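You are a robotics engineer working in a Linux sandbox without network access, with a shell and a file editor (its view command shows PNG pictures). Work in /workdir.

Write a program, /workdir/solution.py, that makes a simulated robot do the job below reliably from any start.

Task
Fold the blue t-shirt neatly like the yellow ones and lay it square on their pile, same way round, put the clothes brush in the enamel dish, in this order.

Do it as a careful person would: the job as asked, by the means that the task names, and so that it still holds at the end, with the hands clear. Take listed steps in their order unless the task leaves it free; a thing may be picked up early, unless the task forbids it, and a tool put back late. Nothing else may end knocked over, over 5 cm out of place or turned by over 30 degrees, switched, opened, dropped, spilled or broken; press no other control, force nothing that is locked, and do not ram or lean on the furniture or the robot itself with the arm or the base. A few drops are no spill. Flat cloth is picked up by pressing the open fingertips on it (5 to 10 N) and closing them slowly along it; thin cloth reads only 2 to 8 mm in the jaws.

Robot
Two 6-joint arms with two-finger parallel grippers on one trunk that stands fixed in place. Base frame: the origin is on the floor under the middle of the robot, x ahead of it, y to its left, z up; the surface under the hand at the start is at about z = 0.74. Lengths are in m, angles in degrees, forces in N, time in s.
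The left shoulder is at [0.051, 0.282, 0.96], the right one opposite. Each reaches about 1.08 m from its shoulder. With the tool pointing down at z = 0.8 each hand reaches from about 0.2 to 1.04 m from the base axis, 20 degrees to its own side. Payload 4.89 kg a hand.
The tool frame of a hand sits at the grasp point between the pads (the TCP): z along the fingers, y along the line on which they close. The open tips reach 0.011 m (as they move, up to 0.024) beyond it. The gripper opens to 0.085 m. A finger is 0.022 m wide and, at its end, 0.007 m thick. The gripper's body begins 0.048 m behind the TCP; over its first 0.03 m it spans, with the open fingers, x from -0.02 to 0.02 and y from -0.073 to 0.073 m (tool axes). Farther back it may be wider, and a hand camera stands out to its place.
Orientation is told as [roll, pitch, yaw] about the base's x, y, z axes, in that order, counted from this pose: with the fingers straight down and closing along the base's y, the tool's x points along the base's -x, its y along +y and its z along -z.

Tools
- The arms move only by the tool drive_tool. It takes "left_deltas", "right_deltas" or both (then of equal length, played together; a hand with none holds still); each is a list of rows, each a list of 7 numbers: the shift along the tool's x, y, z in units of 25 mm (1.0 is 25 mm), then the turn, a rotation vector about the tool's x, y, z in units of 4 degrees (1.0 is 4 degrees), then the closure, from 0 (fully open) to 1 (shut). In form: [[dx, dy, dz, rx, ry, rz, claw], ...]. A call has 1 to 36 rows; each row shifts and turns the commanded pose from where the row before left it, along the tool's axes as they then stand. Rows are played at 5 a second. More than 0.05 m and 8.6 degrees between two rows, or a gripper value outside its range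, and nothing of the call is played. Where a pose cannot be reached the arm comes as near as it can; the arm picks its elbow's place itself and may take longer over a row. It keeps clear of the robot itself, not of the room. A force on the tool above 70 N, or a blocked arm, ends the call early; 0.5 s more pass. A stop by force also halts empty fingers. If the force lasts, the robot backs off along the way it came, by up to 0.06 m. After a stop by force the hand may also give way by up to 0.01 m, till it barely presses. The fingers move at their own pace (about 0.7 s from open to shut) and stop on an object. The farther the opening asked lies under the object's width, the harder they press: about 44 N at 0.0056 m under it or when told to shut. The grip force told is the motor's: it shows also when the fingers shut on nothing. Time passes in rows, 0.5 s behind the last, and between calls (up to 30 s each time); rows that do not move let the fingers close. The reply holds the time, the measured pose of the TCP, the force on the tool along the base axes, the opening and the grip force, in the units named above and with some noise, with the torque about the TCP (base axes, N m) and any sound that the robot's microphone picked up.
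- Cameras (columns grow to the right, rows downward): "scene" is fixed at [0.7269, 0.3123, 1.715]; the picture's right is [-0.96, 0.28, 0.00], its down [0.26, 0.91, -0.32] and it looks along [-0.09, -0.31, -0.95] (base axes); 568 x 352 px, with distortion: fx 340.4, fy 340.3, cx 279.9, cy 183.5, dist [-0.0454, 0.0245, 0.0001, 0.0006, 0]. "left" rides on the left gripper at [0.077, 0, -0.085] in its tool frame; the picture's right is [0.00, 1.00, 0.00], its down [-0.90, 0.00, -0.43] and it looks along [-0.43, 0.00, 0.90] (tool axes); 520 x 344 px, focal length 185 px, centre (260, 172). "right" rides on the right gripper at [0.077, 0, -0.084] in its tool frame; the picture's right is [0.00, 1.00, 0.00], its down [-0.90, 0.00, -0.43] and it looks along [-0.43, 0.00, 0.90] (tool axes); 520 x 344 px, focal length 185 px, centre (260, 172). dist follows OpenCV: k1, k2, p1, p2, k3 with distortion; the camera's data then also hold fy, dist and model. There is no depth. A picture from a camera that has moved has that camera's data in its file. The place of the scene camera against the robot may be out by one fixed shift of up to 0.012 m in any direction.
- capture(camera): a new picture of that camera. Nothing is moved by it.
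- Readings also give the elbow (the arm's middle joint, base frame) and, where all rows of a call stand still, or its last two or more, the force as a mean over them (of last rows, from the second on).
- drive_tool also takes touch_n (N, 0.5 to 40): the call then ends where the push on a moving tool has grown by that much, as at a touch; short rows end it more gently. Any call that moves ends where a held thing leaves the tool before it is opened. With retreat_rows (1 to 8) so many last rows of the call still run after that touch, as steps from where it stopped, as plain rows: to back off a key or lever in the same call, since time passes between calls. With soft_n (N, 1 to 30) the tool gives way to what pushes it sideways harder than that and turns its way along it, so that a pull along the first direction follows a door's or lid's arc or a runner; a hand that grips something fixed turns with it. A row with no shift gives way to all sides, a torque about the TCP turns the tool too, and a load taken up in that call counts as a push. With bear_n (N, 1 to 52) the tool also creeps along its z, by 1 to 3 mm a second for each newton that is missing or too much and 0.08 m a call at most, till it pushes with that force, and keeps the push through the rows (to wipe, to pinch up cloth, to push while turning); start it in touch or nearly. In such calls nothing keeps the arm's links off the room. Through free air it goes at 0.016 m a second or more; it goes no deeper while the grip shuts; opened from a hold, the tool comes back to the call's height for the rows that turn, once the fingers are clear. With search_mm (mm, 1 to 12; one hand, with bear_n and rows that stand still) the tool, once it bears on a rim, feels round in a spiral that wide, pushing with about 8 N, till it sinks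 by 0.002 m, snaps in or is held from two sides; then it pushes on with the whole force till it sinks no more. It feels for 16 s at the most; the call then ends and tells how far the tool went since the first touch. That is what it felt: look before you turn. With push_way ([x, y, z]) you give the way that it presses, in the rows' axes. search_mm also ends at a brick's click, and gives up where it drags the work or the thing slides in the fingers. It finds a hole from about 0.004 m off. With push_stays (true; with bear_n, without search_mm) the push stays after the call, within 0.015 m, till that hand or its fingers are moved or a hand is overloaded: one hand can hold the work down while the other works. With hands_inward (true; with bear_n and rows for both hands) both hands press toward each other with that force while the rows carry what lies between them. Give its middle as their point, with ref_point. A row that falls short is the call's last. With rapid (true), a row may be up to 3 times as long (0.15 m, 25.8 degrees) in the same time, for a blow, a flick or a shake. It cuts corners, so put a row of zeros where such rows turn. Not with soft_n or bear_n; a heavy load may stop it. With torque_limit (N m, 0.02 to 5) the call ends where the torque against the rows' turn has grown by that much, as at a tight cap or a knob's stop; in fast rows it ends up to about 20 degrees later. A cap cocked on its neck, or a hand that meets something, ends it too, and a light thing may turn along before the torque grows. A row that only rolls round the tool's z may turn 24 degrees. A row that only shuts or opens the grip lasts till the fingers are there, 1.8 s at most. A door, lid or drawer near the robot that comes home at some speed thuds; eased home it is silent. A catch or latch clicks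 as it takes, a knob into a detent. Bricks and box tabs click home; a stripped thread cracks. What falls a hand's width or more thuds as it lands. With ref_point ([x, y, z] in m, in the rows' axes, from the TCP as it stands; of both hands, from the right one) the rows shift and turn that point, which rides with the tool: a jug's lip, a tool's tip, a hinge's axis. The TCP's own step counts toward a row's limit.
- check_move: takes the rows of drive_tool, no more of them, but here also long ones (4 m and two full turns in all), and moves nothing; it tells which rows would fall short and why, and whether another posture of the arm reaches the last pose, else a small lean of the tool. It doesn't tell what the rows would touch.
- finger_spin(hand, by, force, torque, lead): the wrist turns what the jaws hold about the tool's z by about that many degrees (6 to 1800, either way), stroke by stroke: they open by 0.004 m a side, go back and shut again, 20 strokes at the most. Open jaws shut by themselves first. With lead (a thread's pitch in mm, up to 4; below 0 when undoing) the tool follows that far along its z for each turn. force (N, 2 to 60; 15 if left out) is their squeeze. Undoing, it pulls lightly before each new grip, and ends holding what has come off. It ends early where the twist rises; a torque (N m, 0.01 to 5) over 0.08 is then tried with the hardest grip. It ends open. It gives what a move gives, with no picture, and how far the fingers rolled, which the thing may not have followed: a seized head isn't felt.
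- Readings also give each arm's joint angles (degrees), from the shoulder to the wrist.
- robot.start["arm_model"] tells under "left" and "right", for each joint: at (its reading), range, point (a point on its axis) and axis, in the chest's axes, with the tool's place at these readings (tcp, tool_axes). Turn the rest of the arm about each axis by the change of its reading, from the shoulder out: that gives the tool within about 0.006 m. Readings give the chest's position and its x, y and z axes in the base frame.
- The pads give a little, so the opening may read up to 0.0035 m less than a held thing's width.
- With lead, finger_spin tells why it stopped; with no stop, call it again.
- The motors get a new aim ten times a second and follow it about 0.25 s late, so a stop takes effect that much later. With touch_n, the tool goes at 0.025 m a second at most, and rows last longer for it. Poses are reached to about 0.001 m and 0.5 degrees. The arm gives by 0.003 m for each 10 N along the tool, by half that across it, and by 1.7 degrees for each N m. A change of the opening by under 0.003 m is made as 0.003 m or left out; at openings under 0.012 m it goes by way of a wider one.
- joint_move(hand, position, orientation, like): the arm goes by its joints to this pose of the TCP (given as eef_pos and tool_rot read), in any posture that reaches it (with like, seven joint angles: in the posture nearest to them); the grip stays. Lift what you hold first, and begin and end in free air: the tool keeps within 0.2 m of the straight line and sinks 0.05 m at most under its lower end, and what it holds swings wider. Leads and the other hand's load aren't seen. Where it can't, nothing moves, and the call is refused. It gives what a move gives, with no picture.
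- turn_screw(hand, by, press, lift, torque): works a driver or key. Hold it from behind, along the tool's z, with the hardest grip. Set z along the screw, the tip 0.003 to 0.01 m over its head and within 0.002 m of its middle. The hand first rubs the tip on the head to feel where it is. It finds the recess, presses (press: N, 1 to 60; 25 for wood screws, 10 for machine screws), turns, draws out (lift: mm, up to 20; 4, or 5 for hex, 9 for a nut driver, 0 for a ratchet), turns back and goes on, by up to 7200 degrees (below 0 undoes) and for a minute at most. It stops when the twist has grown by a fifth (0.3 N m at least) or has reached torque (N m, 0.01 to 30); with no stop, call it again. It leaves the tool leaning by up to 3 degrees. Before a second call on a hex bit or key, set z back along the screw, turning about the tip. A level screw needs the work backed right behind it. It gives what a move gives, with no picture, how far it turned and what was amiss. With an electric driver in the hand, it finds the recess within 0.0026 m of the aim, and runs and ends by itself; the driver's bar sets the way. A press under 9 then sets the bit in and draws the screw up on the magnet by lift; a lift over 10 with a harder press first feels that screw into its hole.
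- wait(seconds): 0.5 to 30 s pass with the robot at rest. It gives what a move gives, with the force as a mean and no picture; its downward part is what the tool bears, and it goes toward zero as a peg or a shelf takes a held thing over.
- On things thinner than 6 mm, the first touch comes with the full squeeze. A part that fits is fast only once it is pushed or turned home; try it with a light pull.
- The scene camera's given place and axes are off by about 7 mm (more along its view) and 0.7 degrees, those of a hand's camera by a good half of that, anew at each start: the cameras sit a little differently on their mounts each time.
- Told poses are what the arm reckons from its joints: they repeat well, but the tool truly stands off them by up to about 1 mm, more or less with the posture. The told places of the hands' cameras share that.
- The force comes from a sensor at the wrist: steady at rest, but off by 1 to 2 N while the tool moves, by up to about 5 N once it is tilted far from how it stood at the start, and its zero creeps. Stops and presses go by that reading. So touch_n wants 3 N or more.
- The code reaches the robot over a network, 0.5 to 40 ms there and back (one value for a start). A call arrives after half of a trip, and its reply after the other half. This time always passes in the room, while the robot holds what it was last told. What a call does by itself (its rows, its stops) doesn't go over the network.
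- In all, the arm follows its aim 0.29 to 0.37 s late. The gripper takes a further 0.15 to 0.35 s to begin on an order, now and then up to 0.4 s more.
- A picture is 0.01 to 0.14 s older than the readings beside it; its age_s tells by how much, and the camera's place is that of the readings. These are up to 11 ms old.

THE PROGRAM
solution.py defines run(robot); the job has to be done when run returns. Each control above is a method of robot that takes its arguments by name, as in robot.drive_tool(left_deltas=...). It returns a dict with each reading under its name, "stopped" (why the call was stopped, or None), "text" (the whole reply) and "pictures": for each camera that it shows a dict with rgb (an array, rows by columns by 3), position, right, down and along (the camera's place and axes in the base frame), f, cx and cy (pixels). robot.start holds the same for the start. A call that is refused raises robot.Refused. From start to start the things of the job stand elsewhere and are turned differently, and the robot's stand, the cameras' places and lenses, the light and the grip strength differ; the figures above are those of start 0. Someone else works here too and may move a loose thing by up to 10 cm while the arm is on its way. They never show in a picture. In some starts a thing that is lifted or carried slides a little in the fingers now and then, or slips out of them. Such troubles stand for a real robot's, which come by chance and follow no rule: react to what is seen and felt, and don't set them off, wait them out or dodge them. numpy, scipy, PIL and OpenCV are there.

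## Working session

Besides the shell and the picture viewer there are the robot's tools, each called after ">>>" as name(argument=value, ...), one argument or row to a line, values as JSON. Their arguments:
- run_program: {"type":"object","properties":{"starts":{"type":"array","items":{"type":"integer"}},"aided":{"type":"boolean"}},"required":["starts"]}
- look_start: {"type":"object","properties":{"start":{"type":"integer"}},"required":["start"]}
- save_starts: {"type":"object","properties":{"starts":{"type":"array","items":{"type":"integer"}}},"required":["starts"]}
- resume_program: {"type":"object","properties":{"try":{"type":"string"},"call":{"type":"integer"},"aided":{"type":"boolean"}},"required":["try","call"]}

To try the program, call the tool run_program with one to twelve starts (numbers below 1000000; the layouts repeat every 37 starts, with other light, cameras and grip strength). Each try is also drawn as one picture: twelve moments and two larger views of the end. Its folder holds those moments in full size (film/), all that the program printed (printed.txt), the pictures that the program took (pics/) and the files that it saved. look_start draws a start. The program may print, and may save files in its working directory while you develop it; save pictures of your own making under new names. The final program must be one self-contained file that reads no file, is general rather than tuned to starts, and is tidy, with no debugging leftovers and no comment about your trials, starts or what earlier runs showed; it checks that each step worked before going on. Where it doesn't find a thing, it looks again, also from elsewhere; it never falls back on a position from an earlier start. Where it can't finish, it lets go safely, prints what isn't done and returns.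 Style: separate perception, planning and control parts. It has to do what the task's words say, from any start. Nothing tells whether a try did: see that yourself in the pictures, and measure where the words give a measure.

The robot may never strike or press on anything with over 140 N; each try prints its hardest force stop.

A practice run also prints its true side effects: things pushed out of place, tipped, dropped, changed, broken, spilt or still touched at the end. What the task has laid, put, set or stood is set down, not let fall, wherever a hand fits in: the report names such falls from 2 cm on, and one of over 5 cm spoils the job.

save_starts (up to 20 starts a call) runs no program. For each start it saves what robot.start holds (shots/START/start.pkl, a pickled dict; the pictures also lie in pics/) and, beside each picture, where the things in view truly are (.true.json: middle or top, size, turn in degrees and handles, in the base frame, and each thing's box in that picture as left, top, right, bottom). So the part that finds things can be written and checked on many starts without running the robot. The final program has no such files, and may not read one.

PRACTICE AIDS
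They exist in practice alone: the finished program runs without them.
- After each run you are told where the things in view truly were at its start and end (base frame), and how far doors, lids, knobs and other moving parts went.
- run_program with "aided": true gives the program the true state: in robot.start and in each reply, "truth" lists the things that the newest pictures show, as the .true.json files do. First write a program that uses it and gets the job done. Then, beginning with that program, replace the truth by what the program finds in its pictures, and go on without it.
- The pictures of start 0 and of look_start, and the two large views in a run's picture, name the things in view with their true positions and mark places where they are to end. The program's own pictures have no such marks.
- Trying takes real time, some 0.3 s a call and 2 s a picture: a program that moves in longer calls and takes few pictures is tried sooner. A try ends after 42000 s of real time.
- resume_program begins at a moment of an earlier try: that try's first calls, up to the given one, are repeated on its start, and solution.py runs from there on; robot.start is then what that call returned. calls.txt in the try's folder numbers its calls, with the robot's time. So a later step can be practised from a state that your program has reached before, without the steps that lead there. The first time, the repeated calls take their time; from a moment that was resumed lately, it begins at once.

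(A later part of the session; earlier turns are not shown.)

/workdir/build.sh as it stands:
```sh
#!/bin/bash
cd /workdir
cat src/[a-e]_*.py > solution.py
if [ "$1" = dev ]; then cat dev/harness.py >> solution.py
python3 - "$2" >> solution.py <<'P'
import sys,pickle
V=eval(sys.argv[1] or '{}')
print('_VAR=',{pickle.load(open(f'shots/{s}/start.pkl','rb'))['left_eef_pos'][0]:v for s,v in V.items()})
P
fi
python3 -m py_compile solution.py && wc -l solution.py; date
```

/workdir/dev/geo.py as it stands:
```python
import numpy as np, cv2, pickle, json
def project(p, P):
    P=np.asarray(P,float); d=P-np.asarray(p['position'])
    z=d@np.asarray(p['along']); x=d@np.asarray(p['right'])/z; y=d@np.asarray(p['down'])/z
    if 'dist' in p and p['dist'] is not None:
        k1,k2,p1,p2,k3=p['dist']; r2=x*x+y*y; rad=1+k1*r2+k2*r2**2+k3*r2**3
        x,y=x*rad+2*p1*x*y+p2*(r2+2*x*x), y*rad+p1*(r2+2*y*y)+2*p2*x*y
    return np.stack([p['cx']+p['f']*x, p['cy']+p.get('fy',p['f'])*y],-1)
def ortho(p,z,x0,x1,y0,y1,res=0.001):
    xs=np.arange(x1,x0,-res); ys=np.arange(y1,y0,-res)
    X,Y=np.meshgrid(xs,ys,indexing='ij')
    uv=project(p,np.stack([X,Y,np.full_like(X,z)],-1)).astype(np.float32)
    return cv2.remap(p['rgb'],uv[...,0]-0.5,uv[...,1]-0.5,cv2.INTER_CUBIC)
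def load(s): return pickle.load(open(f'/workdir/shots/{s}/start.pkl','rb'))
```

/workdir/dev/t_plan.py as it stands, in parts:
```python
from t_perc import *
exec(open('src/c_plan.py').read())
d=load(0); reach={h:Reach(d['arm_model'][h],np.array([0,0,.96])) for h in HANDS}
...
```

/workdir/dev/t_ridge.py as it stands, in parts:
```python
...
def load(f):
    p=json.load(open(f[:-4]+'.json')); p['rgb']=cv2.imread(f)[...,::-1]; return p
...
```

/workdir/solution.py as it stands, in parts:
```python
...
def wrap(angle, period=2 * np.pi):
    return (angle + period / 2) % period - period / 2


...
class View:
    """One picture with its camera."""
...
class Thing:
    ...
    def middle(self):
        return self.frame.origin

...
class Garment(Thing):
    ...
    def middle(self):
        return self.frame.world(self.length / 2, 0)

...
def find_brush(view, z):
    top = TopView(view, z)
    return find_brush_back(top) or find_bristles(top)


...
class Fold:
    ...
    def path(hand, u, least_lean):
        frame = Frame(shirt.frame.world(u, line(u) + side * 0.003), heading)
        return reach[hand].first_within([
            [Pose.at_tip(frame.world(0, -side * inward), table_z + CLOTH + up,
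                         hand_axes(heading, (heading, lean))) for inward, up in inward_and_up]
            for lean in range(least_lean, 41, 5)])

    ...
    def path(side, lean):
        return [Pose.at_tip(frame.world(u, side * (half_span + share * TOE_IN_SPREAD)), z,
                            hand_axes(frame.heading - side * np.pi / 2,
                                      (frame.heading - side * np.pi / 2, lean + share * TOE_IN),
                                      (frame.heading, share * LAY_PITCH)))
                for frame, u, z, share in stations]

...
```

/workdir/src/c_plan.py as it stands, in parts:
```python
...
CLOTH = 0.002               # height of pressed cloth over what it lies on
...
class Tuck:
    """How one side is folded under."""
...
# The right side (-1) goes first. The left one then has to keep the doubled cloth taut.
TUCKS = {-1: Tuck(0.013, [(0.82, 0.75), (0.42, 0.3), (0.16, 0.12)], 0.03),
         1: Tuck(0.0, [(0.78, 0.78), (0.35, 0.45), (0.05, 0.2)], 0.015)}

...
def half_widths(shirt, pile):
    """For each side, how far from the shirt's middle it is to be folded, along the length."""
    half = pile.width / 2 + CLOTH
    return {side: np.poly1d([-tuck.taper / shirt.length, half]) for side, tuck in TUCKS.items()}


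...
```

View /workdir/view/m.png

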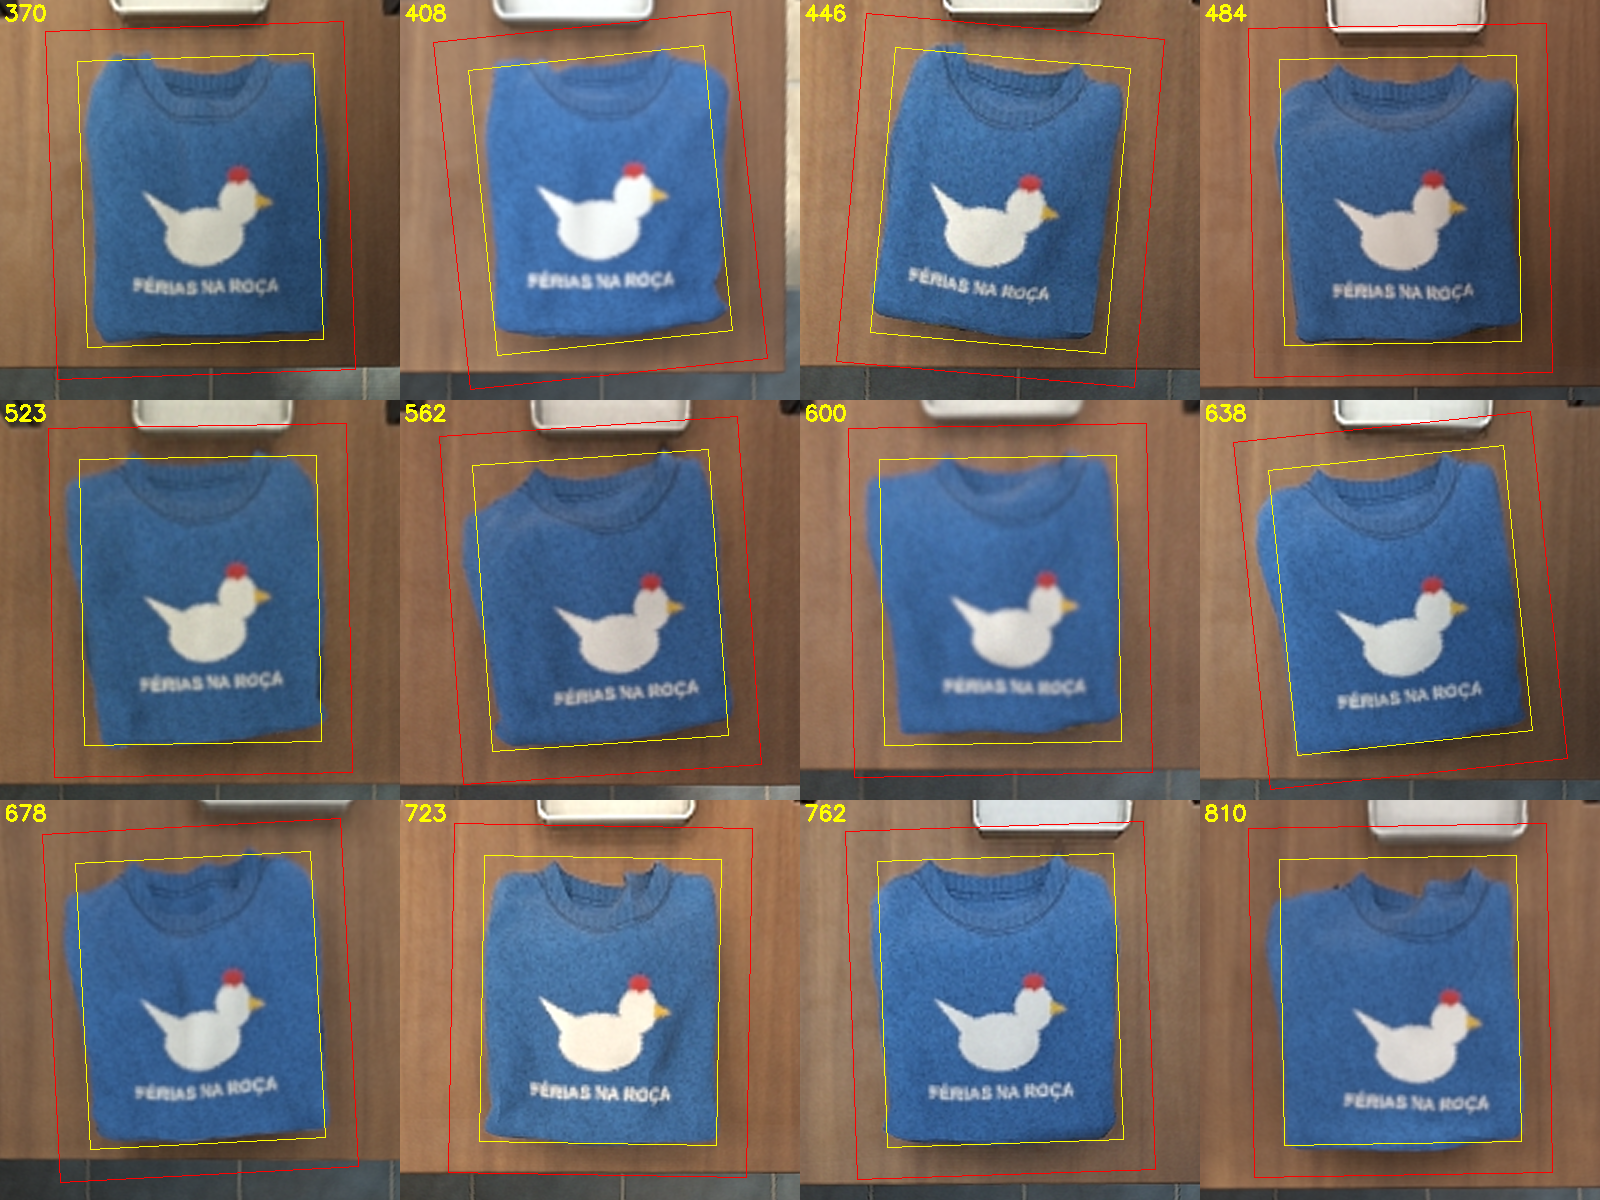

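```bash
cd /workdir && python3 - <<'E'
s=open('src/c_plan.py').read()
for a,b in [("Tuck(0.013,","Tuck(0.012,"),("Tuck(0.0,","Tuck(0.007,"),("half = pile.width / 2 + CLOTH\n","half = (pile.width + CLOTH) / 2\n")]:
    assert s.count(a)==1; s=s.replace(a,b)
open('src/c_plan.py','w').write(s)
E
./build.sh final; python3 dev/fake.py 19 slip | tail -1; cp solution.py dev/final_v2.py; diff dev/final_v1.py dev/final_v2.py
```

```text
1157 solution.py
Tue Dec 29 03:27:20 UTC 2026
19 t 134.7 brush-dish [0.002 0.   ] shirt-pile [ 0.002 -0.001] unused set()
487,488c487,488
< TUCKS = {-1: Tuck(0.013, [(0.82, 0.75), (0.42, 0.3), (0.16, 0.12)], 0.03),
<          1: Tuck(0.0, [(0.78, 0.78), (0.35, 0.45), (0.05, 0.2)], 0.015)}
---
> TUCKS = {-1: Tuck(0.012, [(0.82, 0.75), (0.42, 0.3), (0.16, 0.12)], 0.03),
>          1: Tuck(0.007, [(0.78, 0.78), (0.35, 0.45), (0.05, 0.2)], 0.015)}
586c586
<     half = pile.width / 2 + CLOTH
---
>     half = (pile.width + CLOTH) / 2
```

>>> run_program(
  starts=[1120,1160,1198,1239,1277,1318,1358,1397,1435,1475,1514,1552],
)

```text
start 1120: the program ran to its end; ended at 152 s after 91 calls; force stops 0; side effects: none; picture: runs/018_start1120/film.png
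truly, at the start (base frame, m): blue t-shirt middle [0.776, 0.14, 0.742], its own corners (two of the hem, then the upper outer ends) [[0.545, 0.307, 0.742], [0.545, -0.026, 0.742], [0.891, -0.112, 0.743], [0.891, 0.392, 0.743]], the middle of its top edge [0.979, 0.14, 0.742], 100% lying open; clothes brush middle [0.695, 0.374, 0.755], turned -46.0 degrees; enamel dish top [0.9, -0.24, 0.744], turned -90.0 degrees; folded yellow t-shirt middle [0.667, -0.25, 0.771], turned -96.0 degrees; folded yellow t-shirt middle [0.676, -0.264, 0.75], turned -99.0 degrees
truly, at the end (base frame, m): blue t-shirt middle [0.654, -0.249, 0.797], its own corners (two of the hem, then the upper outer ends) [[0.719, -0.236, 0.786], [0.719, -0.272, 0.786], [0.699, -0.246, 0.787], [0.705, -0.271, 0.801]], the middle of its top edge [0.766, -0.257, 0.789], 28% lying open; clothes brush middle [0.899, -0.24, 0.759], turned -90.0 degrees; enamel dish top [0.9, -0.24, 0.744], turned -90.0 degrees; peanut sweet middle [0.64, 0.675, 0.749], turned -87.0 degrees; coconut bar middle [0.76, 0.675, 0.749], turned -87.0 degrees; green mailer right inner wall middle [0.661, 0.803, 0.741], turned to 0.0 degrees (shut 90.0, open 0.0); green mailer right wall top middle [0.661, 0.835, 0.741], turned to 0.0 degrees (shut 90.0, open 0.0); green mailer right front ear middle [0.579, 0.876, 0.741], turned to -0.0 degrees (shut 90.0, open 0.0); folded yellow t-shirt middle [0.667, -0.25, 0.771], turned -96.0 degrees; folded yellow t-shirt middle [0.676, -0.264, 0.75], turned -99.0 degrees
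truly, parts that move: green mailer right inner wall turns from 90 (shut) to 0 (open) degrees: 0 at the start, 0 to 0 on the way, 0 at the end; green mailer right wall top turns from 90 (shut) to 0 (open) degrees: 0 at the start, 0 to 0 on the way, 0 at the end; green mailer right front ear turns from 90 (shut) to 0 (open) degrees: -0 at the start, -0 to -0 on the way, -0 at the end

start 1160: the program ran to its end; ended at 166 s after 98 calls; force stops 0; side effects: none; picture: runs/018_start1160/film.png
truly, at the start (base frame, m): blue t-shirt middle [0.776, 0.19, 0.742], its own corners (two of the hem, then the upper outer ends) [[0.545, 0.357, 0.742], [0.545, 0.024, 0.742], [0.891, -0.062, 0.743], [0.891, 0.442, 0.743]], the middle of its top edge [0.979, 0.19, 0.742], 100% lying open; clothes brush middle [0.686, 0.395, 0.755], turned -106.0 degrees; enamel dish top [0.9, -0.19, 0.744], turned -90.0 degrees; folded yellow t-shirt middle [0.658, -0.185, 0.771], turned -94.0 degrees; folded yellow t-shirt middle [0.667, -0.198, 0.75], turned -97.0 degrees; enamel dish middle [0.9, -0.19, 0.75], turned -90.0 degrees; peanut sweet middle [0.64, 0.725, 0.749], turned -87.0 degrees
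truly, at the end (base frame, m): blue t-shirt middle [0.647, -0.187, 0.798], its own corners (two of the hem, then the upper outer ends) [[0.745, -0.148, 0.789], [0.736, -0.224, 0.787], [0.691, -0.155, 0.794], [0.674, -0.229, 0.804]], the middle of its top edge [0.758, -0.207, 0.783], 26% lying open; clothes brush middle [0.901, -0.189, 0.759], turned -90.0 degrees; enamel dish top [0.9, -0.19, 0.744], turned -90.0 degrees; peanut sweet middle [0.64, 0.725, 0.749], turned -87.0 degrees; coconut bar middle [0.76, 0.725, 0.749], turned -87.0 degrees; green mailer right inner wall middle [0.661, 0.853, 0.741], turned to 0.0 degrees (shut 90.0, open 0.0); green mailer right wall top middle [0.661, 0.885, 0.741], turned to 0.0 degrees (shut 90.0, open 0.0)
truly, parts that move: green mailer right inner wall turns from 90 (shut) to 0 (open) degrees: 0 at the start, 0 to 0 on the way, 0 at the end; green mailer right wall top turns from 90 (shut) to 0 (open) degrees: 0 at the start, 0 to 0 on the way, 0 at the end

start 1198: the program ran to its end; ended at 151 s after 91 calls; force stops 0; side effects: none; picture: runs/018_start1198/film.png
truly, at the start (base frame, m): blue t-shirt middle [0.776, 0.09, 0.742], its own corners (two of the hem, then the upper outer ends) [[0.545, 0.257, 0.742], [0.545, -0.076, 0.742], [0.891, -0.162, 0.743], [0.891, 0.342, 0.743]], the middle of its top edge [0.979, 0.09, 0.742], 100% lying open; clothes brush middle [0.687, 0.393, 0.755], turned -172.0 degrees; enamel dish top [0.9, -0.29, 0.744], turned -90.0 degrees; folded yellow t-shirt middle [0.655, -0.31, 0.771], turned -85.0 degrees; folded yellow t-shirt middle [0.669, -0.315, 0.75], turned -88.0 degrees; coconut bar middle [0.76, 0.625, 0.749], turned -87.0 degrees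; peanut sweet middle [0.64, 0.625, 0.749], turned -87.0 degrees; enamel dish middle [0.9, -0.29, 0.75], turned -90.0 degrees
truly, at the end (base frame, m): blue t-shirt middle [0.645, -0.313, 0.799], its own corners (two of the hem, then the upper outer ends) [[0.743, -0.257, 0.793], [0.712, -0.343, 0.792], [0.683, -0.325, 0.819], [0.694, -0.308, 0.799]], the middle of its top edge [0.755, -0.305, 0.783], 27% lying open; clothes brush middle [0.902, -0.291, 0.759], turned -90.0 degrees; enamel dish top [0.9, -0.29, 0.744], turned -90.0 degrees; peanut sweet middle [0.64, 0.625, 0.749], turned -87.0 degrees; coconut bar middle [0.76, 0.625, 0.749], turned -87.0 degrees; folded yellow t-shirt middle [0.655, -0.31, 0.771], turned -85.0 degrees; folded yellow t-shirt middle [0.669, -0.315, 0.75], turned -88.0 degrees
truly, parts that move: green mailer right inner wall turns from 90 (shut) to 0 (open) degrees: 0 at the start, 0 to 0 on the way, 0 at the end; green mailer right wall top turns from 90 (shut) to 0 (open) degrees: 0 at the start, 0 to 0 on the way, 0 at the end; green mailer right outer wall turns from 90 (shut) to 0 (open) degrees: -0 at the start, -0 to -0 on the way, -0 at the end; green mailer right back ear turns from 90 (shut) to 0 (open) degrees: 0 at the start, 0 to 0 on the way, 0 at the end

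start 1239: the program ran to its end; ended at 151 s after 91 calls; force stops 0; side effects: none; picture: runs/018_start1239/film.png
truly, at the start (base frame, m): blue t-shirt middle [0.776, 0.09, 0.742], its own corners (two of the hem, then the upper outer ends) [[0.545, 0.257, 0.742], [0.545, -0.076, 0.742], [0.891, -0.162, 0.743], [0.891, 0.342, 0.743]], the middle of its top edge [0.979, 0.09, 0.742], 100% lying open; clothes brush middle [0.69, 0.295, 0.755], turned -105.0 degrees; enamel dish top [0.9, -0.29, 0.744], turned -90.0 degrees; folded yellow t-shirt middle [0.665, -0.252, 0.771], turned -87.0 degrees; folded yellow t-shirt middle [0.677, -0.258, 0.75], turned -90.0 degrees; peanut sweet middle [0.64, 0.625, 0.749], turned -87.0 degrees; enamel dish middle [0.9, -0.29, 0.75], turned -90.0 degrees
truly, at the end (base frame, m): blue t-shirt middle [0.657, -0.258, 0.797], its own corners (two of the hem, then the upper outer ends) [[0.745, -0.19, 0.786], [0.725, -0.292, 0.806], [0.679, -0.264, 0.8], [0.696, -0.255, 0.794]], the middle of its top edge [0.77, -0.247, 0.783], 28% lying open; clothes brush middle [0.902, -0.289, 0.759], turned -90.0 degrees; enamel dish top [0.9, -0.29, 0.744], turned -90.0 degrees; folded yellow t-shirt middle [0.665, -0.252, 0.771], turned -87.0 degrees; folded yellow t-shirt middle [0.677, -0.258, 0.75], turned -90.0 degrees

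start 1277: the program ran to its end; ended at 157 s after 96 calls; force stops 0; side effects: none; picture: runs/018_start1277/film.png
truly, at the start (base frame, m): blue t-shirt middle [0.826, 0.14, 0.742], its own corners (two of the hem, then the upper outer ends) [[0.595, 0.307, 0.742], [0.595, -0.026, 0.742], [0.941, -0.112, 0.743], [0.941, 0.392, 0.743]], the middle of its top edge [1.029, 0.14, 0.742], 100% lying open; clothes brush middle [0.774, 0.384, 0.755], turned -77.0 degrees; enamel dish top [0.95, -0.24, 0.744], turned -90.0 degrees; folded yellow t-shirt middle [0.71, -0.225, 0.771], turned -85.0 degrees; folded yellow t-shirt middle [0.724, -0.23, 0.75], turned -88.0 degrees; enamel dish middle [0.95, -0.24, 0.75], turned -90.0 degrees
truly, at the end (base frame, m): blue t-shirt middle [0.699, -0.228, 0.798], its own corners (two of the hem, then the upper outer ends) [[0.772, -0.196, 0.79], [0.771, -0.25, 0.787], [0.745, -0.212, 0.798], [0.755, -0.273, 0.809]], the middle of its top edge [0.814, -0.222, 0.783], 27% lying open; clothes brush middle [0.949, -0.242, 0.759], turned -90.0 degrees; enamel dish top [0.95, -0.24, 0.744], turned -90.0 degrees; peanut sweet middle [0.69, 0.675, 0.749], turned -87.0 degrees; coconut bar middle [0.81, 0.675, 0.749], turned -87.0 degrees; green mailer right inner wall middle [0.711, 0.803, 0.741], turned to 0.0 degrees (shut 90.0, open 0.0); green mailer right wall top middle [0.711, 0.835, 0.741], turned to 0.0 degrees (shut 90.0, open 0.0); green mailer right front ear middle [0.629, 0.876, 0.741], turned to -0.0 degrees (shut 90.0, open 0.0); green mailer right outer wall middle [0.711, 0.867, 0.741], turned to -0.0 degrees (shut 90.0, open 0.0)
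truly, parts that move: green mailer right inner wall turns from 90 (shut) to 0 (open) degrees: 0 at the start, 0 to 0 on the way, 0 at the end; green mailer right wall top turns from 90 (shut) to 0 (open) degrees: 0 at the start, 0 to 0 on the way, 0 at the end; green mailer right front ear turns from 90 (shut) to 0 (open) degrees: -0 at the start, -0 to -0 on the way, -0 at the end; green mailer right outer wall turns from 90 (shut) to 0 (open) degrees: -0 at the start, -0 to -0 on the way, -0 at the end; green mailer right back ear turns from 90 (shut) to 0 (open) degrees: 0 at the start, 0 to 0 on the way, 0 at the end; green mailer right lid wing turns from 90 (shut) to 0 (open) degrees: 0 at the start, 0 to 0 on the way, 0 at the end

start 1318: the program ran to its end; ended at 131 s after 80 calls; force stops 0; side effects: none; picture: runs/018_start1318/film.png
truly, at the start (base frame, m): blue t-shirt middle [0.776, 0.09, 0.742], its own corners (two of the hem, then the upper outer ends) [[0.545, 0.257, 0.742], [0.545, -0.076, 0.742], [0.891, -0.162, 0.743], [0.891, 0.342, 0.743]], the middle of its top edge [0.979, 0.09, 0.742], 100% lying open; clothes brush middle [0.628, 0.311, 0.755], turned -88.0 degrees; enamel dish top [0.9, -0.29, 0.744], turned -90.0 degrees; folded yellow t-shirt middle [0.664, -0.268, 0.771], turned -91.0 degrees; folded yellow t-shirt middle [0.675, -0.278, 0.75], turned -93.0 degrees; peanut sweet middle [0.64, 0.625, 0.749], turned -87.0 degrees; coconut bar middle [0.76, 0.625, 0.749], turned -87.0 degrees; enamel dish middle [0.9, -0.29, 0.75], turned -90.0 degrees; green mailer right inner wall middle [0.661, 0.753, 0.741], turned to 0.0 degrees (shut 90.0, open 0.0)
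truly, at the end (base frame, m): blue t-shirt middle [0.651, -0.27, 0.797], its own corners (two of the hem, then the upper outer ends) [[0.72, -0.246, 0.79], [0.729, -0.306, 0.786], [0.695, -0.271, 0.793], [0.696, -0.321, 0.807]], the middle of its top edge [0.765, -0.263, 0.783], 27% lying open; clothes brush middle [0.902, -0.292, 0.759], turned -90.0 degrees; enamel dish top [0.9, -0.29, 0.744], turned -90.0 degrees; peanut sweet middle [0.64, 0.625, 0.749], turned -87.0 degrees; coconut bar middle [0.76, 0.625, 0.749], turned -87.0 degrees; green mailer right inner wall middle [0.661, 0.753, 0.741], turned to 0.0 degrees (shut 90.0, open 0.0); folded yellow t-shirt middle [0.664, -0.268, 0.771], turned -91.0 degrees; folded yellow t-shirt middle [0.675, -0.278, 0.75], turned -93.0 degrees
truly, parts that move: green mailer right inner wall turns from 90 (shut) to 0 (open) degrees: 0 at the start, 0 to 0 on the way, 0 at the end

start 1358: the program ran to its end; ended at 168 s after 99 calls; force stops 0; side effects: none; picture: runs/018_start1358/film.png
truly, at the start (base frame, m): blue t-shirt middle [0.826, 0.14, 0.742], its own corners (two of the hem, then the upper outer ends) [[0.595, 0.307, 0.742], [0.595, -0.026, 0.742], [0.941, -0.112, 0.743], [0.941, 0.392, 0.743]], the middle of its top edge [1.029, 0.14, 0.742], 100% lying open; clothes brush middle [0.789, 0.396, 0.755], turned -58.0 degrees; enamel dish top [0.95, -0.24, 0.744], turned -90.0 degrees; folded yellow t-shirt middle [0.712, -0.24, 0.771], turned -87.0 degrees; folded yellow t-shirt middle [0.725, -0.246, 0.75], turned -89.0 degrees
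truly, at the end (base frame, m): blue t-shirt middle [0.704, -0.239, 0.797], its own corners (two of the hem, then the upper outer ends) [[0.775, -0.21, 0.785], [0.758, -0.253, 0.783], [0.766, -0.24, 0.791], [0.746, -0.28, 0.803]], the middle of its top edge [0.822, -0.232, 0.791], 26% lying open; clothes brush middle [0.954, -0.241, 0.759], turned -90.0 degrees; enamel dish top [0.95, -0.24, 0.744], turned -90.0 degrees; peanut sweet middle [0.69, 0.675, 0.749], turned -87.0 degrees; coconut bar middle [0.81, 0.675, 0.749], turned -87.0 degrees; green mailer right inner wall middle [0.711, 0.803, 0.741], turned to 0.0 degrees (shut 90.0, open 0.0); green mailer right wall top middle [0.711, 0.835, 0.741], turned to 0.0 degrees (shut 90.0, open 0.0); green mailer right front ear middle [0.629, 0.876, 0.741], turned to -0.0 degrees (shut 90.0, open 0.0); green mailer right outer wall middle [0.711, 0.867, 0.741], turned to -0.0 degrees (shut 90.0, open 0.0)
truly, parts that move: green mailer right inner wall turns from 90 (shut) to 0 (open) degrees: 0 at the start, 0 to 0 on the way, 0 at the end; green mailer right wall top turns from 90 (shut) to 0 (open) degrees: 0 at the start, 0 to 0 on the way, 0 at the end; green mailer right front ear turns from 90 (shut) to 0 (open) degrees: -0 at the start, -0 to -0 on the way, -0 at the end; green mailer right outer wall turns from 90 (shut) to 0 (open) degrees: -0 at the start, -0 to -0 on the way, -0 at the end

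start 1397: the program ran to its end; ended at 150 s after 91 calls; force stops 0; side effects: none; picture: runs/018_start1397/film.png
truly, at the start (base frame, m): blue t-shirt middle [0.776, 0.14, 0.742], its own corners (two of the hem, then the upper outer ends) [[0.545, 0.307, 0.742], [0.545, -0.026, 0.742], [0.891, -0.112, 0.743], [0.891, 0.392, 0.743]], the middle of its top edge [0.979, 0.14, 0.742], 100% lying open; clothes brush middle [0.696, 0.484, 0.755], turned 60.0 degrees; enamel dish top [0.9, -0.24, 0.744], turned -90.0 degrees; folded yellow t-shirt middle [0.655, -0.222, 0.771], turned -91.0 degrees; folded yellow t-shirt middle [0.665, -0.231, 0.75], turned -93.0 degrees; enamel dish middle [0.9, -0.24, 0.75], turned -90.0 degrees; peanut sweet middle [0.64, 0.675, 0.749], turned -87.0 degrees
truly, at the end (base frame, m): blue t-shirt middle [0.646, -0.222, 0.798], its own corners (two of the hem, then the upper outer ends) [[0.712, -0.184, 0.798], [0.728, -0.246, 0.788], [0.685, -0.213, 0.787], [0.691, -0.278, 0.806]], the middle of its top edge [0.761, -0.221, 0.787], 27% lying open; clothes brush middle [0.9, -0.242, 0.759], turned 90.0 degrees; enamel dish top [0.9, -0.24, 0.744], turned -90.0 degrees; peanut sweet middle [0.64, 0.675, 0.749], turned -87.0 degrees; coconut bar middle [0.76, 0.675, 0.749], turned -87.0 degrees; green mailer right inner wall middle [0.661, 0.803, 0.741], turned to 0.0 degrees (shut 90.0, open 0.0)
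truly, parts that move: green mailer right inner wall turns from 90 (shut) to 0 (open) degrees: 0 at the start, 0 to 0 on the way, 0 at the end; green mailer right wall top turns from 90 (shut) to 0 (open) degrees: 0 at the start, 0 to 0 on the way, 0 at the end; green mailer right outer wall turns from 90 (shut) to 0 (open) degrees: -0 at the start, -0 to -0 on the way, -0 at the end; green mailer right back ear turns from 90 (shut) to 0 (open) degrees: 0 at the start, 0 to 0 on the way, 0 at the end; green mailer right front ear turns from 90 (shut) to 0 (open) degrees: -0 at the start, -0 to -0 on the way, -0 at the end; green mailer right lid wing turns from 90 (shut) to 0 (open) degrees: 0 at the start, 0 to 0 on the way, 0 at the end

start 1435: the program ran to its end; ended at 167 s after 105 calls; force stops 0; side effects: none; picture: runs/018_start1435/film.png
truly, at the start (base frame, m): blue t-shirt middle [0.776, 0.24, 0.742], its own corners (two of the hem, then the upper outer ends) [[0.545, 0.407, 0.742], [0.545, 0.074, 0.742], [0.891, -0.012, 0.743], [0.891, 0.492, 0.743]], the middle of its top edge [0.979, 0.24, 0.742], 100% lying open; clothes brush middle [0.649, 0.584, 0.755], turned -127.0 degrees; enamel dish top [0.9, -0.14, 0.744], turned -90.0 degrees; folded yellow t-shirt middle [0.66, -0.096, 0.771], turned -89.0 degrees; folded yellow t-shirt middle [0.671, -0.104, 0.75], turned -92.0 degrees
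truly, at the end (base frame, m): blue t-shirt middle [0.646, -0.093, 0.798], its own corners (two of the hem, then the upper outer ends) [[0.692, -0.081, 0.789], [0.711, -0.121, 0.794], [0.692, -0.093, 0.807], [0.701, -0.151, 0.806]], the middle of its top edge [0.764, -0.077, 0.783], 28% lying open; clothes brush middle [0.904, -0.141, 0.759], turned -90.0 degrees; enamel dish top [0.9, -0.14, 0.744], turned -90.0 degrees; peanut sweet middle [0.64, 0.775, 0.749], turned -87.0 degrees; coconut bar middle [0.76, 0.775, 0.749], turned -87.0 degrees
truly, parts that move: green mailer right inner wall turns from 90 (shut) to 0 (open) degrees: 0 at the start, 0 to 0 on the way, 0 at the end; green mailer right wall top turns from 90 (shut) to 0 (open) degrees: 0 at the start, 0 to 0 on the way, 0 at the end; green mailer right outer wall turns from 90 (shut) to 0 (open) degrees: -0 at the start, -0 to -0 on the way, -0 at the end; green mailer right front ear turns from 90 (shut) to 0 (open) degrees: -0 at the start, -0 to -0 on the way, -0 at the end; green mailer right back ear turns from 90 (shut) to 0 (open) degrees: 0 at the start, 0 to 0 on the way, 0 at the end; green mailer right lid wing turns from 90 (shut) to 0 (open) degrees: 0 at the start, 0 to 0 on the way, 0 at the end

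start 1475: the program ran to its end; ended at 149 s after 91 calls; force stops 0; side effects: none; picture: runs/018_start1475/film.png
truly, at the start (base frame, m): blue t-shirt middle [0.776, 0.14, 0.742], its own corners (two of the hem, then the upper outer ends) [[0.545, 0.307, 0.742], [0.545, -0.026, 0.742], [0.891, -0.112, 0.743], [0.891, 0.392, 0.743]], the middle of its top edge [0.979, 0.14, 0.742], 100% lying open; clothes brush middle [0.584, 0.425, 0.755], turned 58.0 degrees; enamel dish top [0.9, -0.24, 0.744], turned -90.0 degrees; folded yellow t-shirt middle [0.661, -0.219, 0.771], turned -90.0 degrees; folded yellow t-shirt middle [0.671, -0.227, 0.75], turned -93.0 degrees; enamel dish middle [0.9, -0.24, 0.75], turned -90.0 degrees; peanut sweet middle [0.64, 0.675, 0.749], turned -87.0 degrees
truly, at the end (base frame, m): blue t-shirt middle [0.65, -0.218, 0.798], its own corners (two of the hem, then the upper outer ends) [[0.731, -0.179, 0.789], [0.72, -0.248, 0.789], [0.677, -0.221, 0.792], [0.706, -0.255, 0.81]], the middle of its top edge [0.764, -0.222, 0.783], 27% lying open; clothes brush middle [0.9, -0.239, 0.759], turned 90.0 degrees; enamel dish top [0.9, -0.24, 0.744], turned -90.0 degrees; peanut sweet middle [0.64, 0.675, 0.749], turned -87.0 degrees; coconut bar middle [0.76, 0.675, 0.749], turned -87.0 degrees; green mailer right inner wall middle [0.661, 0.803, 0.741], turned to 0.0 degrees (shut 90.0, open 0.0); green mailer right wall top middle [0.661, 0.835, 0.741], turned to 0.0 degrees (shut 90.0, open 0.0); green mailer right front ear middle [0.579, 0.876, 0.741], turned to -0.0 degrees (shut 90.0, open 0.0); green mailer right outer wall middle [0.661, 0.867, 0.741], turned to -0.0 degrees (shut 90.0, open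 0.0)
truly, parts that move: green mailer right inner wall turns from 90 (shut) to 0 (open) degrees: 0 at the start, 0 to 0 on the way, 0 at the end; green mailer right wall top turns from 90 (shut) to 0 (open) degrees: 0 at the start, 0 to 0 on the way, 0 at the end; green mailer right front ear turns from 90 (shut) to 0 (open) degrees: -0 at the start, -0 to -0 on the way, -0 at the end; green mailer right outer wall turns from 90 (shut) to 0 (open) degrees: -0 at the start, -0 to -0 on the way, -0 at the end

start 1514: the program ran to its end; ended at 151 s after 91 calls; force stops 0; side effects: none; picture: runs/018_start1514/film.png
truly, at the start (base frame, m): blue t-shirt middle [0.826, 0.14, 0.742], its own corners (two of the hem, then the upper outer ends) [[0.595, 0.307, 0.742], [0.595, -0.026, 0.742], [0.941, -0.112, 0.743], [0.941, 0.392, 0.743]], the middle of its top edge [1.029, 0.14, 0.742], 100% lying open; clothes brush middle [0.83, 0.441, 0.755], turned -117.0 degrees; enamel dish top [0.95, -0.24, 0.744], turned -90.0 degrees; folded yellow t-shirt middle [0.707, -0.217, 0.771], turned -89.0 degrees; folded yellow t-shirt middle [0.718, -0.226, 0.75], turned -92.0 degrees; peanut sweet middle [0.69, 0.675, 0.749], turned -87.0 degrees; coconut bar middle [0.81, 0.675, 0.749], turned -87.0 degrees; enamel dish middle [0.95, -0.24, 0.75], turned -90.0 degrees
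truly, at the end (base frame, m): blue t-shirt middle [0.699, -0.221, 0.798], its own corners (two of the hem, then the upper outer ends) [[0.794, -0.175, 0.792], [0.769, -0.262, 0.787], [0.736, -0.212, 0.788], [0.745, -0.262, 0.805]], the middle of its top edge [0.815, -0.217, 0.783], 27% lying open; clothes brush middle [0.95, -0.239, 0.759], turned -90.0 degrees; enamel dish top [0.95, -0.24, 0.744], turned -90.0 degrees; peanut sweet middle [0.69, 0.675, 0.749], turned -87.0 degrees; coconut bar middle [0.81, 0.675, 0.749], turned -87.0 degrees; green mailer right inner wall middle [0.711, 0.803, 0.741], turned to 0.0 degrees (shut 90.0, open 0.0); green mailer right wall top middle [0.711, 0.835, 0.741], turned to 0.0 degrees (shut 90.0, open 0.0); green mailer right front ear middle [0.629, 0.876, 0.741], turned to -0.0 degrees (shut 90.0, open 0.0); green mailer right outer wall middle [0.711, 0.867, 0.741], turned to -0.0 degrees (shut 90.0, open 0.0)
truly, parts that move: green mailer right inner wall turns from 90 (shut) to 0 (open) degrees: 0 at the start, 0 to 0 on the way, 0 at the end; green mailer right wall top turns from 90 (shut) to 0 (open) degrees: 0 at the start, 0 to 0 on the way, 0 at the end; green mailer right front ear turns from 90 (shut) to 0 (open) degrees: -0 at the start, -0 to -0 on the way, -0 at the end; green mailer right outer wall turns from 90 (shut) to 0 (open) degrees: -0 at the start, -0 to -0 on the way, -0 at the end; green mailer right back ear turns from 90 (shut) to 0 (open) degrees: 0 at the start, 0 to 0 on the way, 0 at the end; green mailer right lid wing turns from 90 (shut) to 0 (open) degrees: 0 at the start, 0 to 0 on the way, 0 at the end

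start 1552: the program ran to its end; ended at 147 s after 91 calls; force stops 0; side effects: none; picture: runs/018_start1552/film.png
truly, at the start (base frame, m): blue t-shirt middle [0.776, 0.19, 0.742], its own corners (two of the hem, then the upper outer ends) [[0.545, 0.357, 0.742], [0.545, 0.024, 0.742], [0.891, -0.062, 0.743], [0.891, 0.442, 0.743]], the middle of its top edge [0.979, 0.19, 0.742], 100% lying open; clothes brush middle [0.597, 0.478, 0.755], turned -14.0 degrees; enamel dish top [0.9, -0.19, 0.744], turned -90.0 degrees; folded yellow t-shirt middle [0.664, -0.177, 0.771], turned -86.0 degrees; folded yellow t-shirt middle [0.678, -0.182, 0.75], turned -88.0 degrees
truly, at the end (base frame, m): blue t-shirt middle [0.653, -0.179, 0.8], its own corners (two of the hem, then the upper outer ends) [[0.729, -0.156, 0.786], [0.726, -0.183, 0.787], [0.68, -0.168, 0.796], [0.696, -0.222, 0.803]], the middle of its top edge [0.764, -0.169, 0.783], 25% lying open; clothes brush middle [0.898, -0.191, 0.759], turned -90.0 degrees; enamel dish top [0.9, -0.19, 0.744], turned -90.0 degrees; peanut sweet middle [0.64, 0.725, 0.749], turned -87.0 degrees; coconut bar middle [0.76, 0.725, 0.749], turned -87.0 degrees
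truly, parts that move: green mailer right inner wall turns from 90 (shut) to 0 (open) degrees: 0 at the start, 0 to 0 on the way, 0 at the end; green mailer right wall top turns from 90 (shut) to 0 (open) degrees: 0 at the start, 0 to 0 on the way, 0 at the end
```

```bash
cd /workdir && python3 dev/judge.py 018
```

```text
1120 edges off foot/right/collar/left [  2.  -2. -11.   4.] size 224x194 fill 0.90 skew 0.4 stick 7 ridge False ''
1160 edges off foot/right/collar/left [-3.  2. -4. -6.] size 225x184 fill 0.90 skew -3.5 stick 7 ridge False ''
1198 edges off foot/right/collar/left [ -1.   2. -11.   2.] size 221x197 fill 0.89 skew 1.5 stick 6 ridge False ''
1239 edges off foot/right/collar/left [-5.  6. -5.  3.] size 222x200 fill 0.90 skew 0.5 stick 9 ridge False ''
1277 edges off foot/right/collar/left [-1. -2. -6. -5.] size 225x187 fill 0.89 skew -1.5 stick 7 ridge False ''
1318 edges off foot/right/collar/left [ 2. -3. -5. -6.] size 228x182 fill 0.91 skew 1.0 stick 5 ridge False ''
1358 edges off foot/right/collar/left [-5. -5.  2. -3.] size 233x179 fill 0.88 skew 3.3 stick 10 ridge True ''
1397 edges off foot/right/collar/left [-5. -3. -4.  0.] size 222x188 fill 0.91 skew 1.0 stick 7 ridge False ''
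1435 edges off foot/right/collar/left [-1. -5. -7.  1.] size 226x186 fill 0.90 skew -1.0 stick 4 ridge False ''
1475 edges off foot/right/collar/left [-4.  0. -3.  7.] size 226x198 fill 0.88 skew 0.0 stick 8 ridge False ''
1514 edges off foot/right/collar/left [-5.  5. -2. -5.] size 224x192 fill 0.90 skew -1.0 stick 5 ridge False ''
1552 edges off foot/right/collar/left [-1. -6. -8. -7.] size 224x177 fill 0.91 skew 1.8 stick 4 ridge False ''
```

View /workdir/view/m.png

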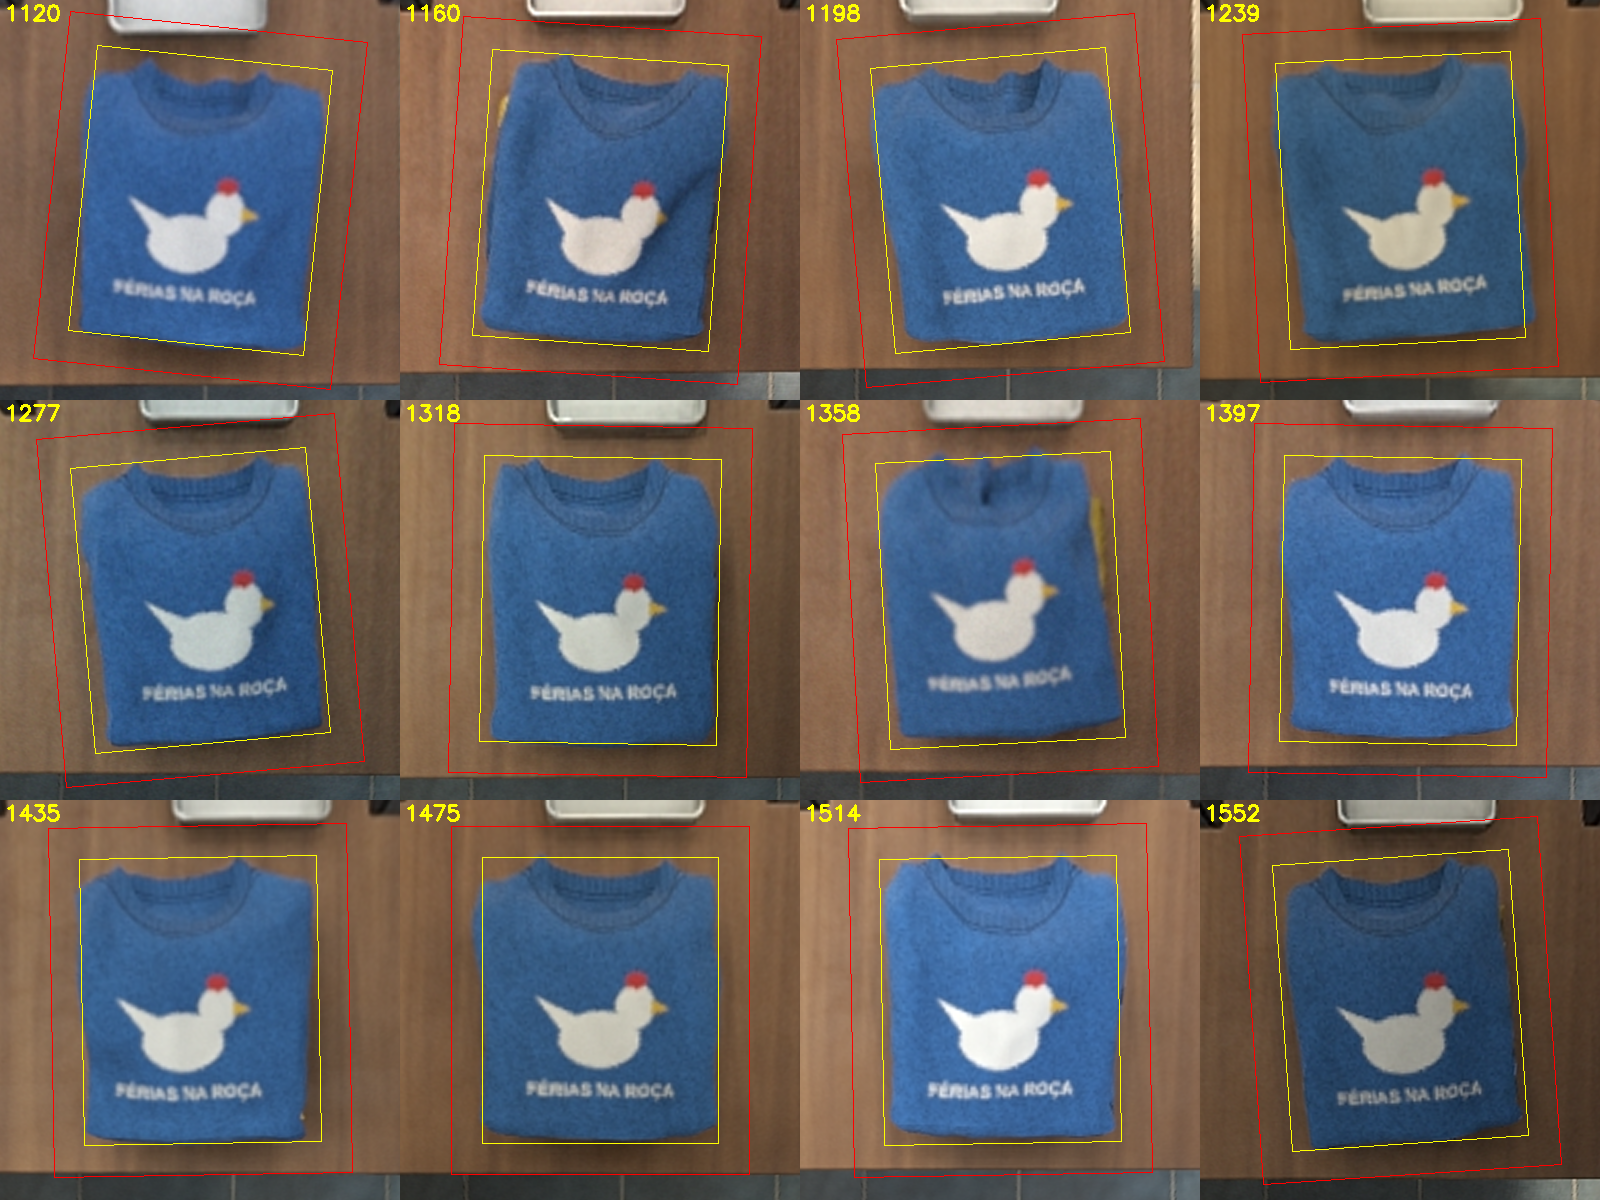

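```bash
cd /workdir
cmp solution.py dev/final_v2.py && cmp solution.py runs/018_start1120/solution.py && echo same
cat > dev/events.py <<'E'
import sys,glob,re,numpy as np
sys.path.insert(0,'.'); sys.path.insert(0,'dev'); import solution as S
from t_ridge import load
for n in sys.argv[2:]:
    d=f'runs/{sys.argv[1]}_start{n}'; C=[l.split() for l in open(d+'/calls.txt') if l[0].isdigit()]
    print('---',n,' '.join(('c' if c[3]=='capture' else c[0]+':'+c[1]) for c in C if int(c[0])>=56))
    for f in sorted(glob.glob(d+'/pics/*.png')):
        k=int(f.split('/')[-1][:3])
        if k<72 or 'scene' in f: continue
        p=load(f); b=S.find_brush(S.View(p,True),.769)
        if b: print('  ',f.split('/')[-1][:-4],'cam',np.round(p['position'],2),'brush',b.middle.round(3),round(np.degrees(S.wrap(b.frame.heading,np.pi))))
E
python3 dev/events.py 018 1120 1160 1277 1358 1435
```

```text
same
--- 1120 56:96.2 c c c 60:98.4 c 62:101.4 63:103.4 c 65:105.9 c 67:107.7 68:110.1 69:111.9 70:115.2 71:117.8 72:119.2 73:120.5 74:123.7 75:127.5 c 77:129.2 c 79:131.0 80:133.2 81:136.1 82:140.7 c 84:144.0 85:145.6 86:146.8 87:147.9 c 89:148.9 c 91:152.2
   079_left cam [0.63 0.37 1.05] brush [0.69  0.374] 43
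   081_left cam [0.64 0.32 0.91] brush [0.693 0.373] 45
   094_right cam [0.61 0.1  1.04] brush [0.686 0.102] 0
   096_right cam [0.61 0.1  0.91] brush [0.682 0.102] 0
   102_right cam [ 0.82 -0.24  0.89] brush [ 0.905 -0.243] -11
   108_right cam [ 0.82 -0.24  1.05] brush [ 0.9  -0.24] 0
   110_right cam [ 0.82 -0.24  1.09] brush [ 0.9  -0.24] 0
--- 1160 56:88.5 c c c 60:90.9 c 62:94.0 63:95.8 c 65:98.3 c 67:100.3 68:102.8 69:104.6 70:107.5 71:110.2 72:111.7 73:113.2 74:116.9 75:121.9 c 77:124.7 c 79:126.3 80:130.4 81:133.8 c 83:137.6 84:142.4 c 86:144.3 87:146.6 88:148.2 89:153.3 c 91:156.5 92:158.0 93:159.5 94:161.2 c 96:162.8 c 98:166.1
   079_left cam [0.62 0.4  1.05] brush [0.686 0.4  ] -19
   094_right cam [0.6  0.15 1.05] brush [0.684 0.152] 0
   097_right cam [0.61 0.15 0.91] brush [0.658 0.215] 0
   102_left cam [0.57 0.22 1.04] brush [0.653 0.227] -6
   106_right cam [0.58 0.23 0.91] brush [0.648 0.222] -1
   117_right cam [ 0.83 -0.19  1.05] brush [ 0.902 -0.19 ] 0
   120_right cam [ 0.8  -0.2   1.09] brush [ 0.908 -0.19 ] 0
--- 1277 56:93.6 c c c 60:95.8 c 62:99.7 63:101.9 c 65:103.7 c 67:105.2 68:106.2 c 70:108.0 c 72:109.8 73:112.2 74:114.1 75:118.1 76:120.8 77:122.2 78:123.7 79:126.9 80:131.6 c 82:134.3 c 84:136.0 85:138.3 86:140.3 87:145.0 c 89:148.2 90:149.6 91:150.9 92:152.1 c 94:153.4 c 96:156.6
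   079_left cam [0.69 0.38 1.05] brush [0.77  0.384] 10
   081_left cam [0.7  0.37 0.91] brush [0.805 0.414] 14
   085_left cam [0.73 0.41 1.05] brush [0.84  0.446] 14
   087_left cam [0.77 0.43 0.91] brush [0.837 0.445] 12
   100_right cam [0.65 0.1  1.05] brush [0.722 0.096] 0
   102_right cam [0.64 0.1  0.91] brush [0.719 0.096] 0
   108_right cam [ 0.86 -0.24  0.88] brush [ 0.983 -0.244] 20
   114_right cam [ 0.84 -0.25  1.05] brush [ 0.946 -0.246] 0
   116_right cam [ 0.81 -0.25  1.09] brush [ 0.952 -0.248] 0
--- 1358 56:90.9 57:95.2 58:98.7 c c 61:100.7 62:103.7 63:106.6 64:107.7 65:109.3 c c 68:111.4 c 70:115.4 71:117.6 c 73:119.8 c 75:121.8 76:124.1 77:126.0 78:129.7 79:132.2 80:133.7 81:134.9 82:138.2 83:142.1 c 85:144.8 c 87:146.7 88:149.0 89:150.9 90:155.6 c 92:158.9 93:160.6 94:162.1 95:163.3 c 97:164.6 c 99:167.9
   089_left cam [0.72 0.39 1.04] brush [0.781 0.393] 30
   091_left cam [0.72 0.36 0.91] brush [0.784 0.39 ] 30
   104_right cam [0.65 0.1  1.05] brush [0.728 0.099] 0
   106_right cam [0.64 0.1  0.91] brush [0.73  0.099] 2
   118_right cam [ 0.82 -0.25  1.05] brush [ 0.958 -0.244] 0
   121_right cam [ 0.82 -0.25  1.09] brush [ 0.958 -0.244] 0
--- 1435 56:90.9 c c c 60:93.2 c 62:96.6 63:97.9 c 65:100.3 c 67:102.2 68:104.7 69:106.5 70:110.7 71:113.3 72:114.8 73:116.3 74:119.0 75:123.5 c 77:125.2 c 79:127.2 80:129.7 81:131.6 82:136.2 c 84:139.1 85:141.0 86:142.3 87:144.0 c 89:145.3 c 91:147.2 c 93:149.2 94:151.5 95:153.4 96:155.1 c 98:158.3 99:160.0 100:161.3 101:162.6 c 103:163.8 c 105:167.1
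   079_left cam [0.58 0.6  1.04] brush [0.651 0.581] -34
   081_left cam [0.59 0.63 0.91] brush [0.646 0.582] -36
   094_right cam [0.6  0.2  1.04] brush [0.671 0.202] 0
   096_right cam [0.58 0.2  0.9 ] brush [0.67  0.203] 0
   103_right cam [ 0.8  -0.14  0.88] brush [ 0.886 -0.13 ] -24
   109_right cam [ 0.79 -0.15  1.05] brush [ 0.853 -0.126] -3
   111_right cam [ 0.79 -0.15  1.09] brush [ 0.854 -0.123] -3
   113_right cam [ 0.78 -0.12  0.91] brush [ 0.856 -0.12 ] -3
   125_right cam [ 0.79 -0.15  1.05] brush [ 0.904 -0.136] 0
   127_right cam [ 0.79 -0.15  1.09] brush [ 0.905 -0.136] 0
```

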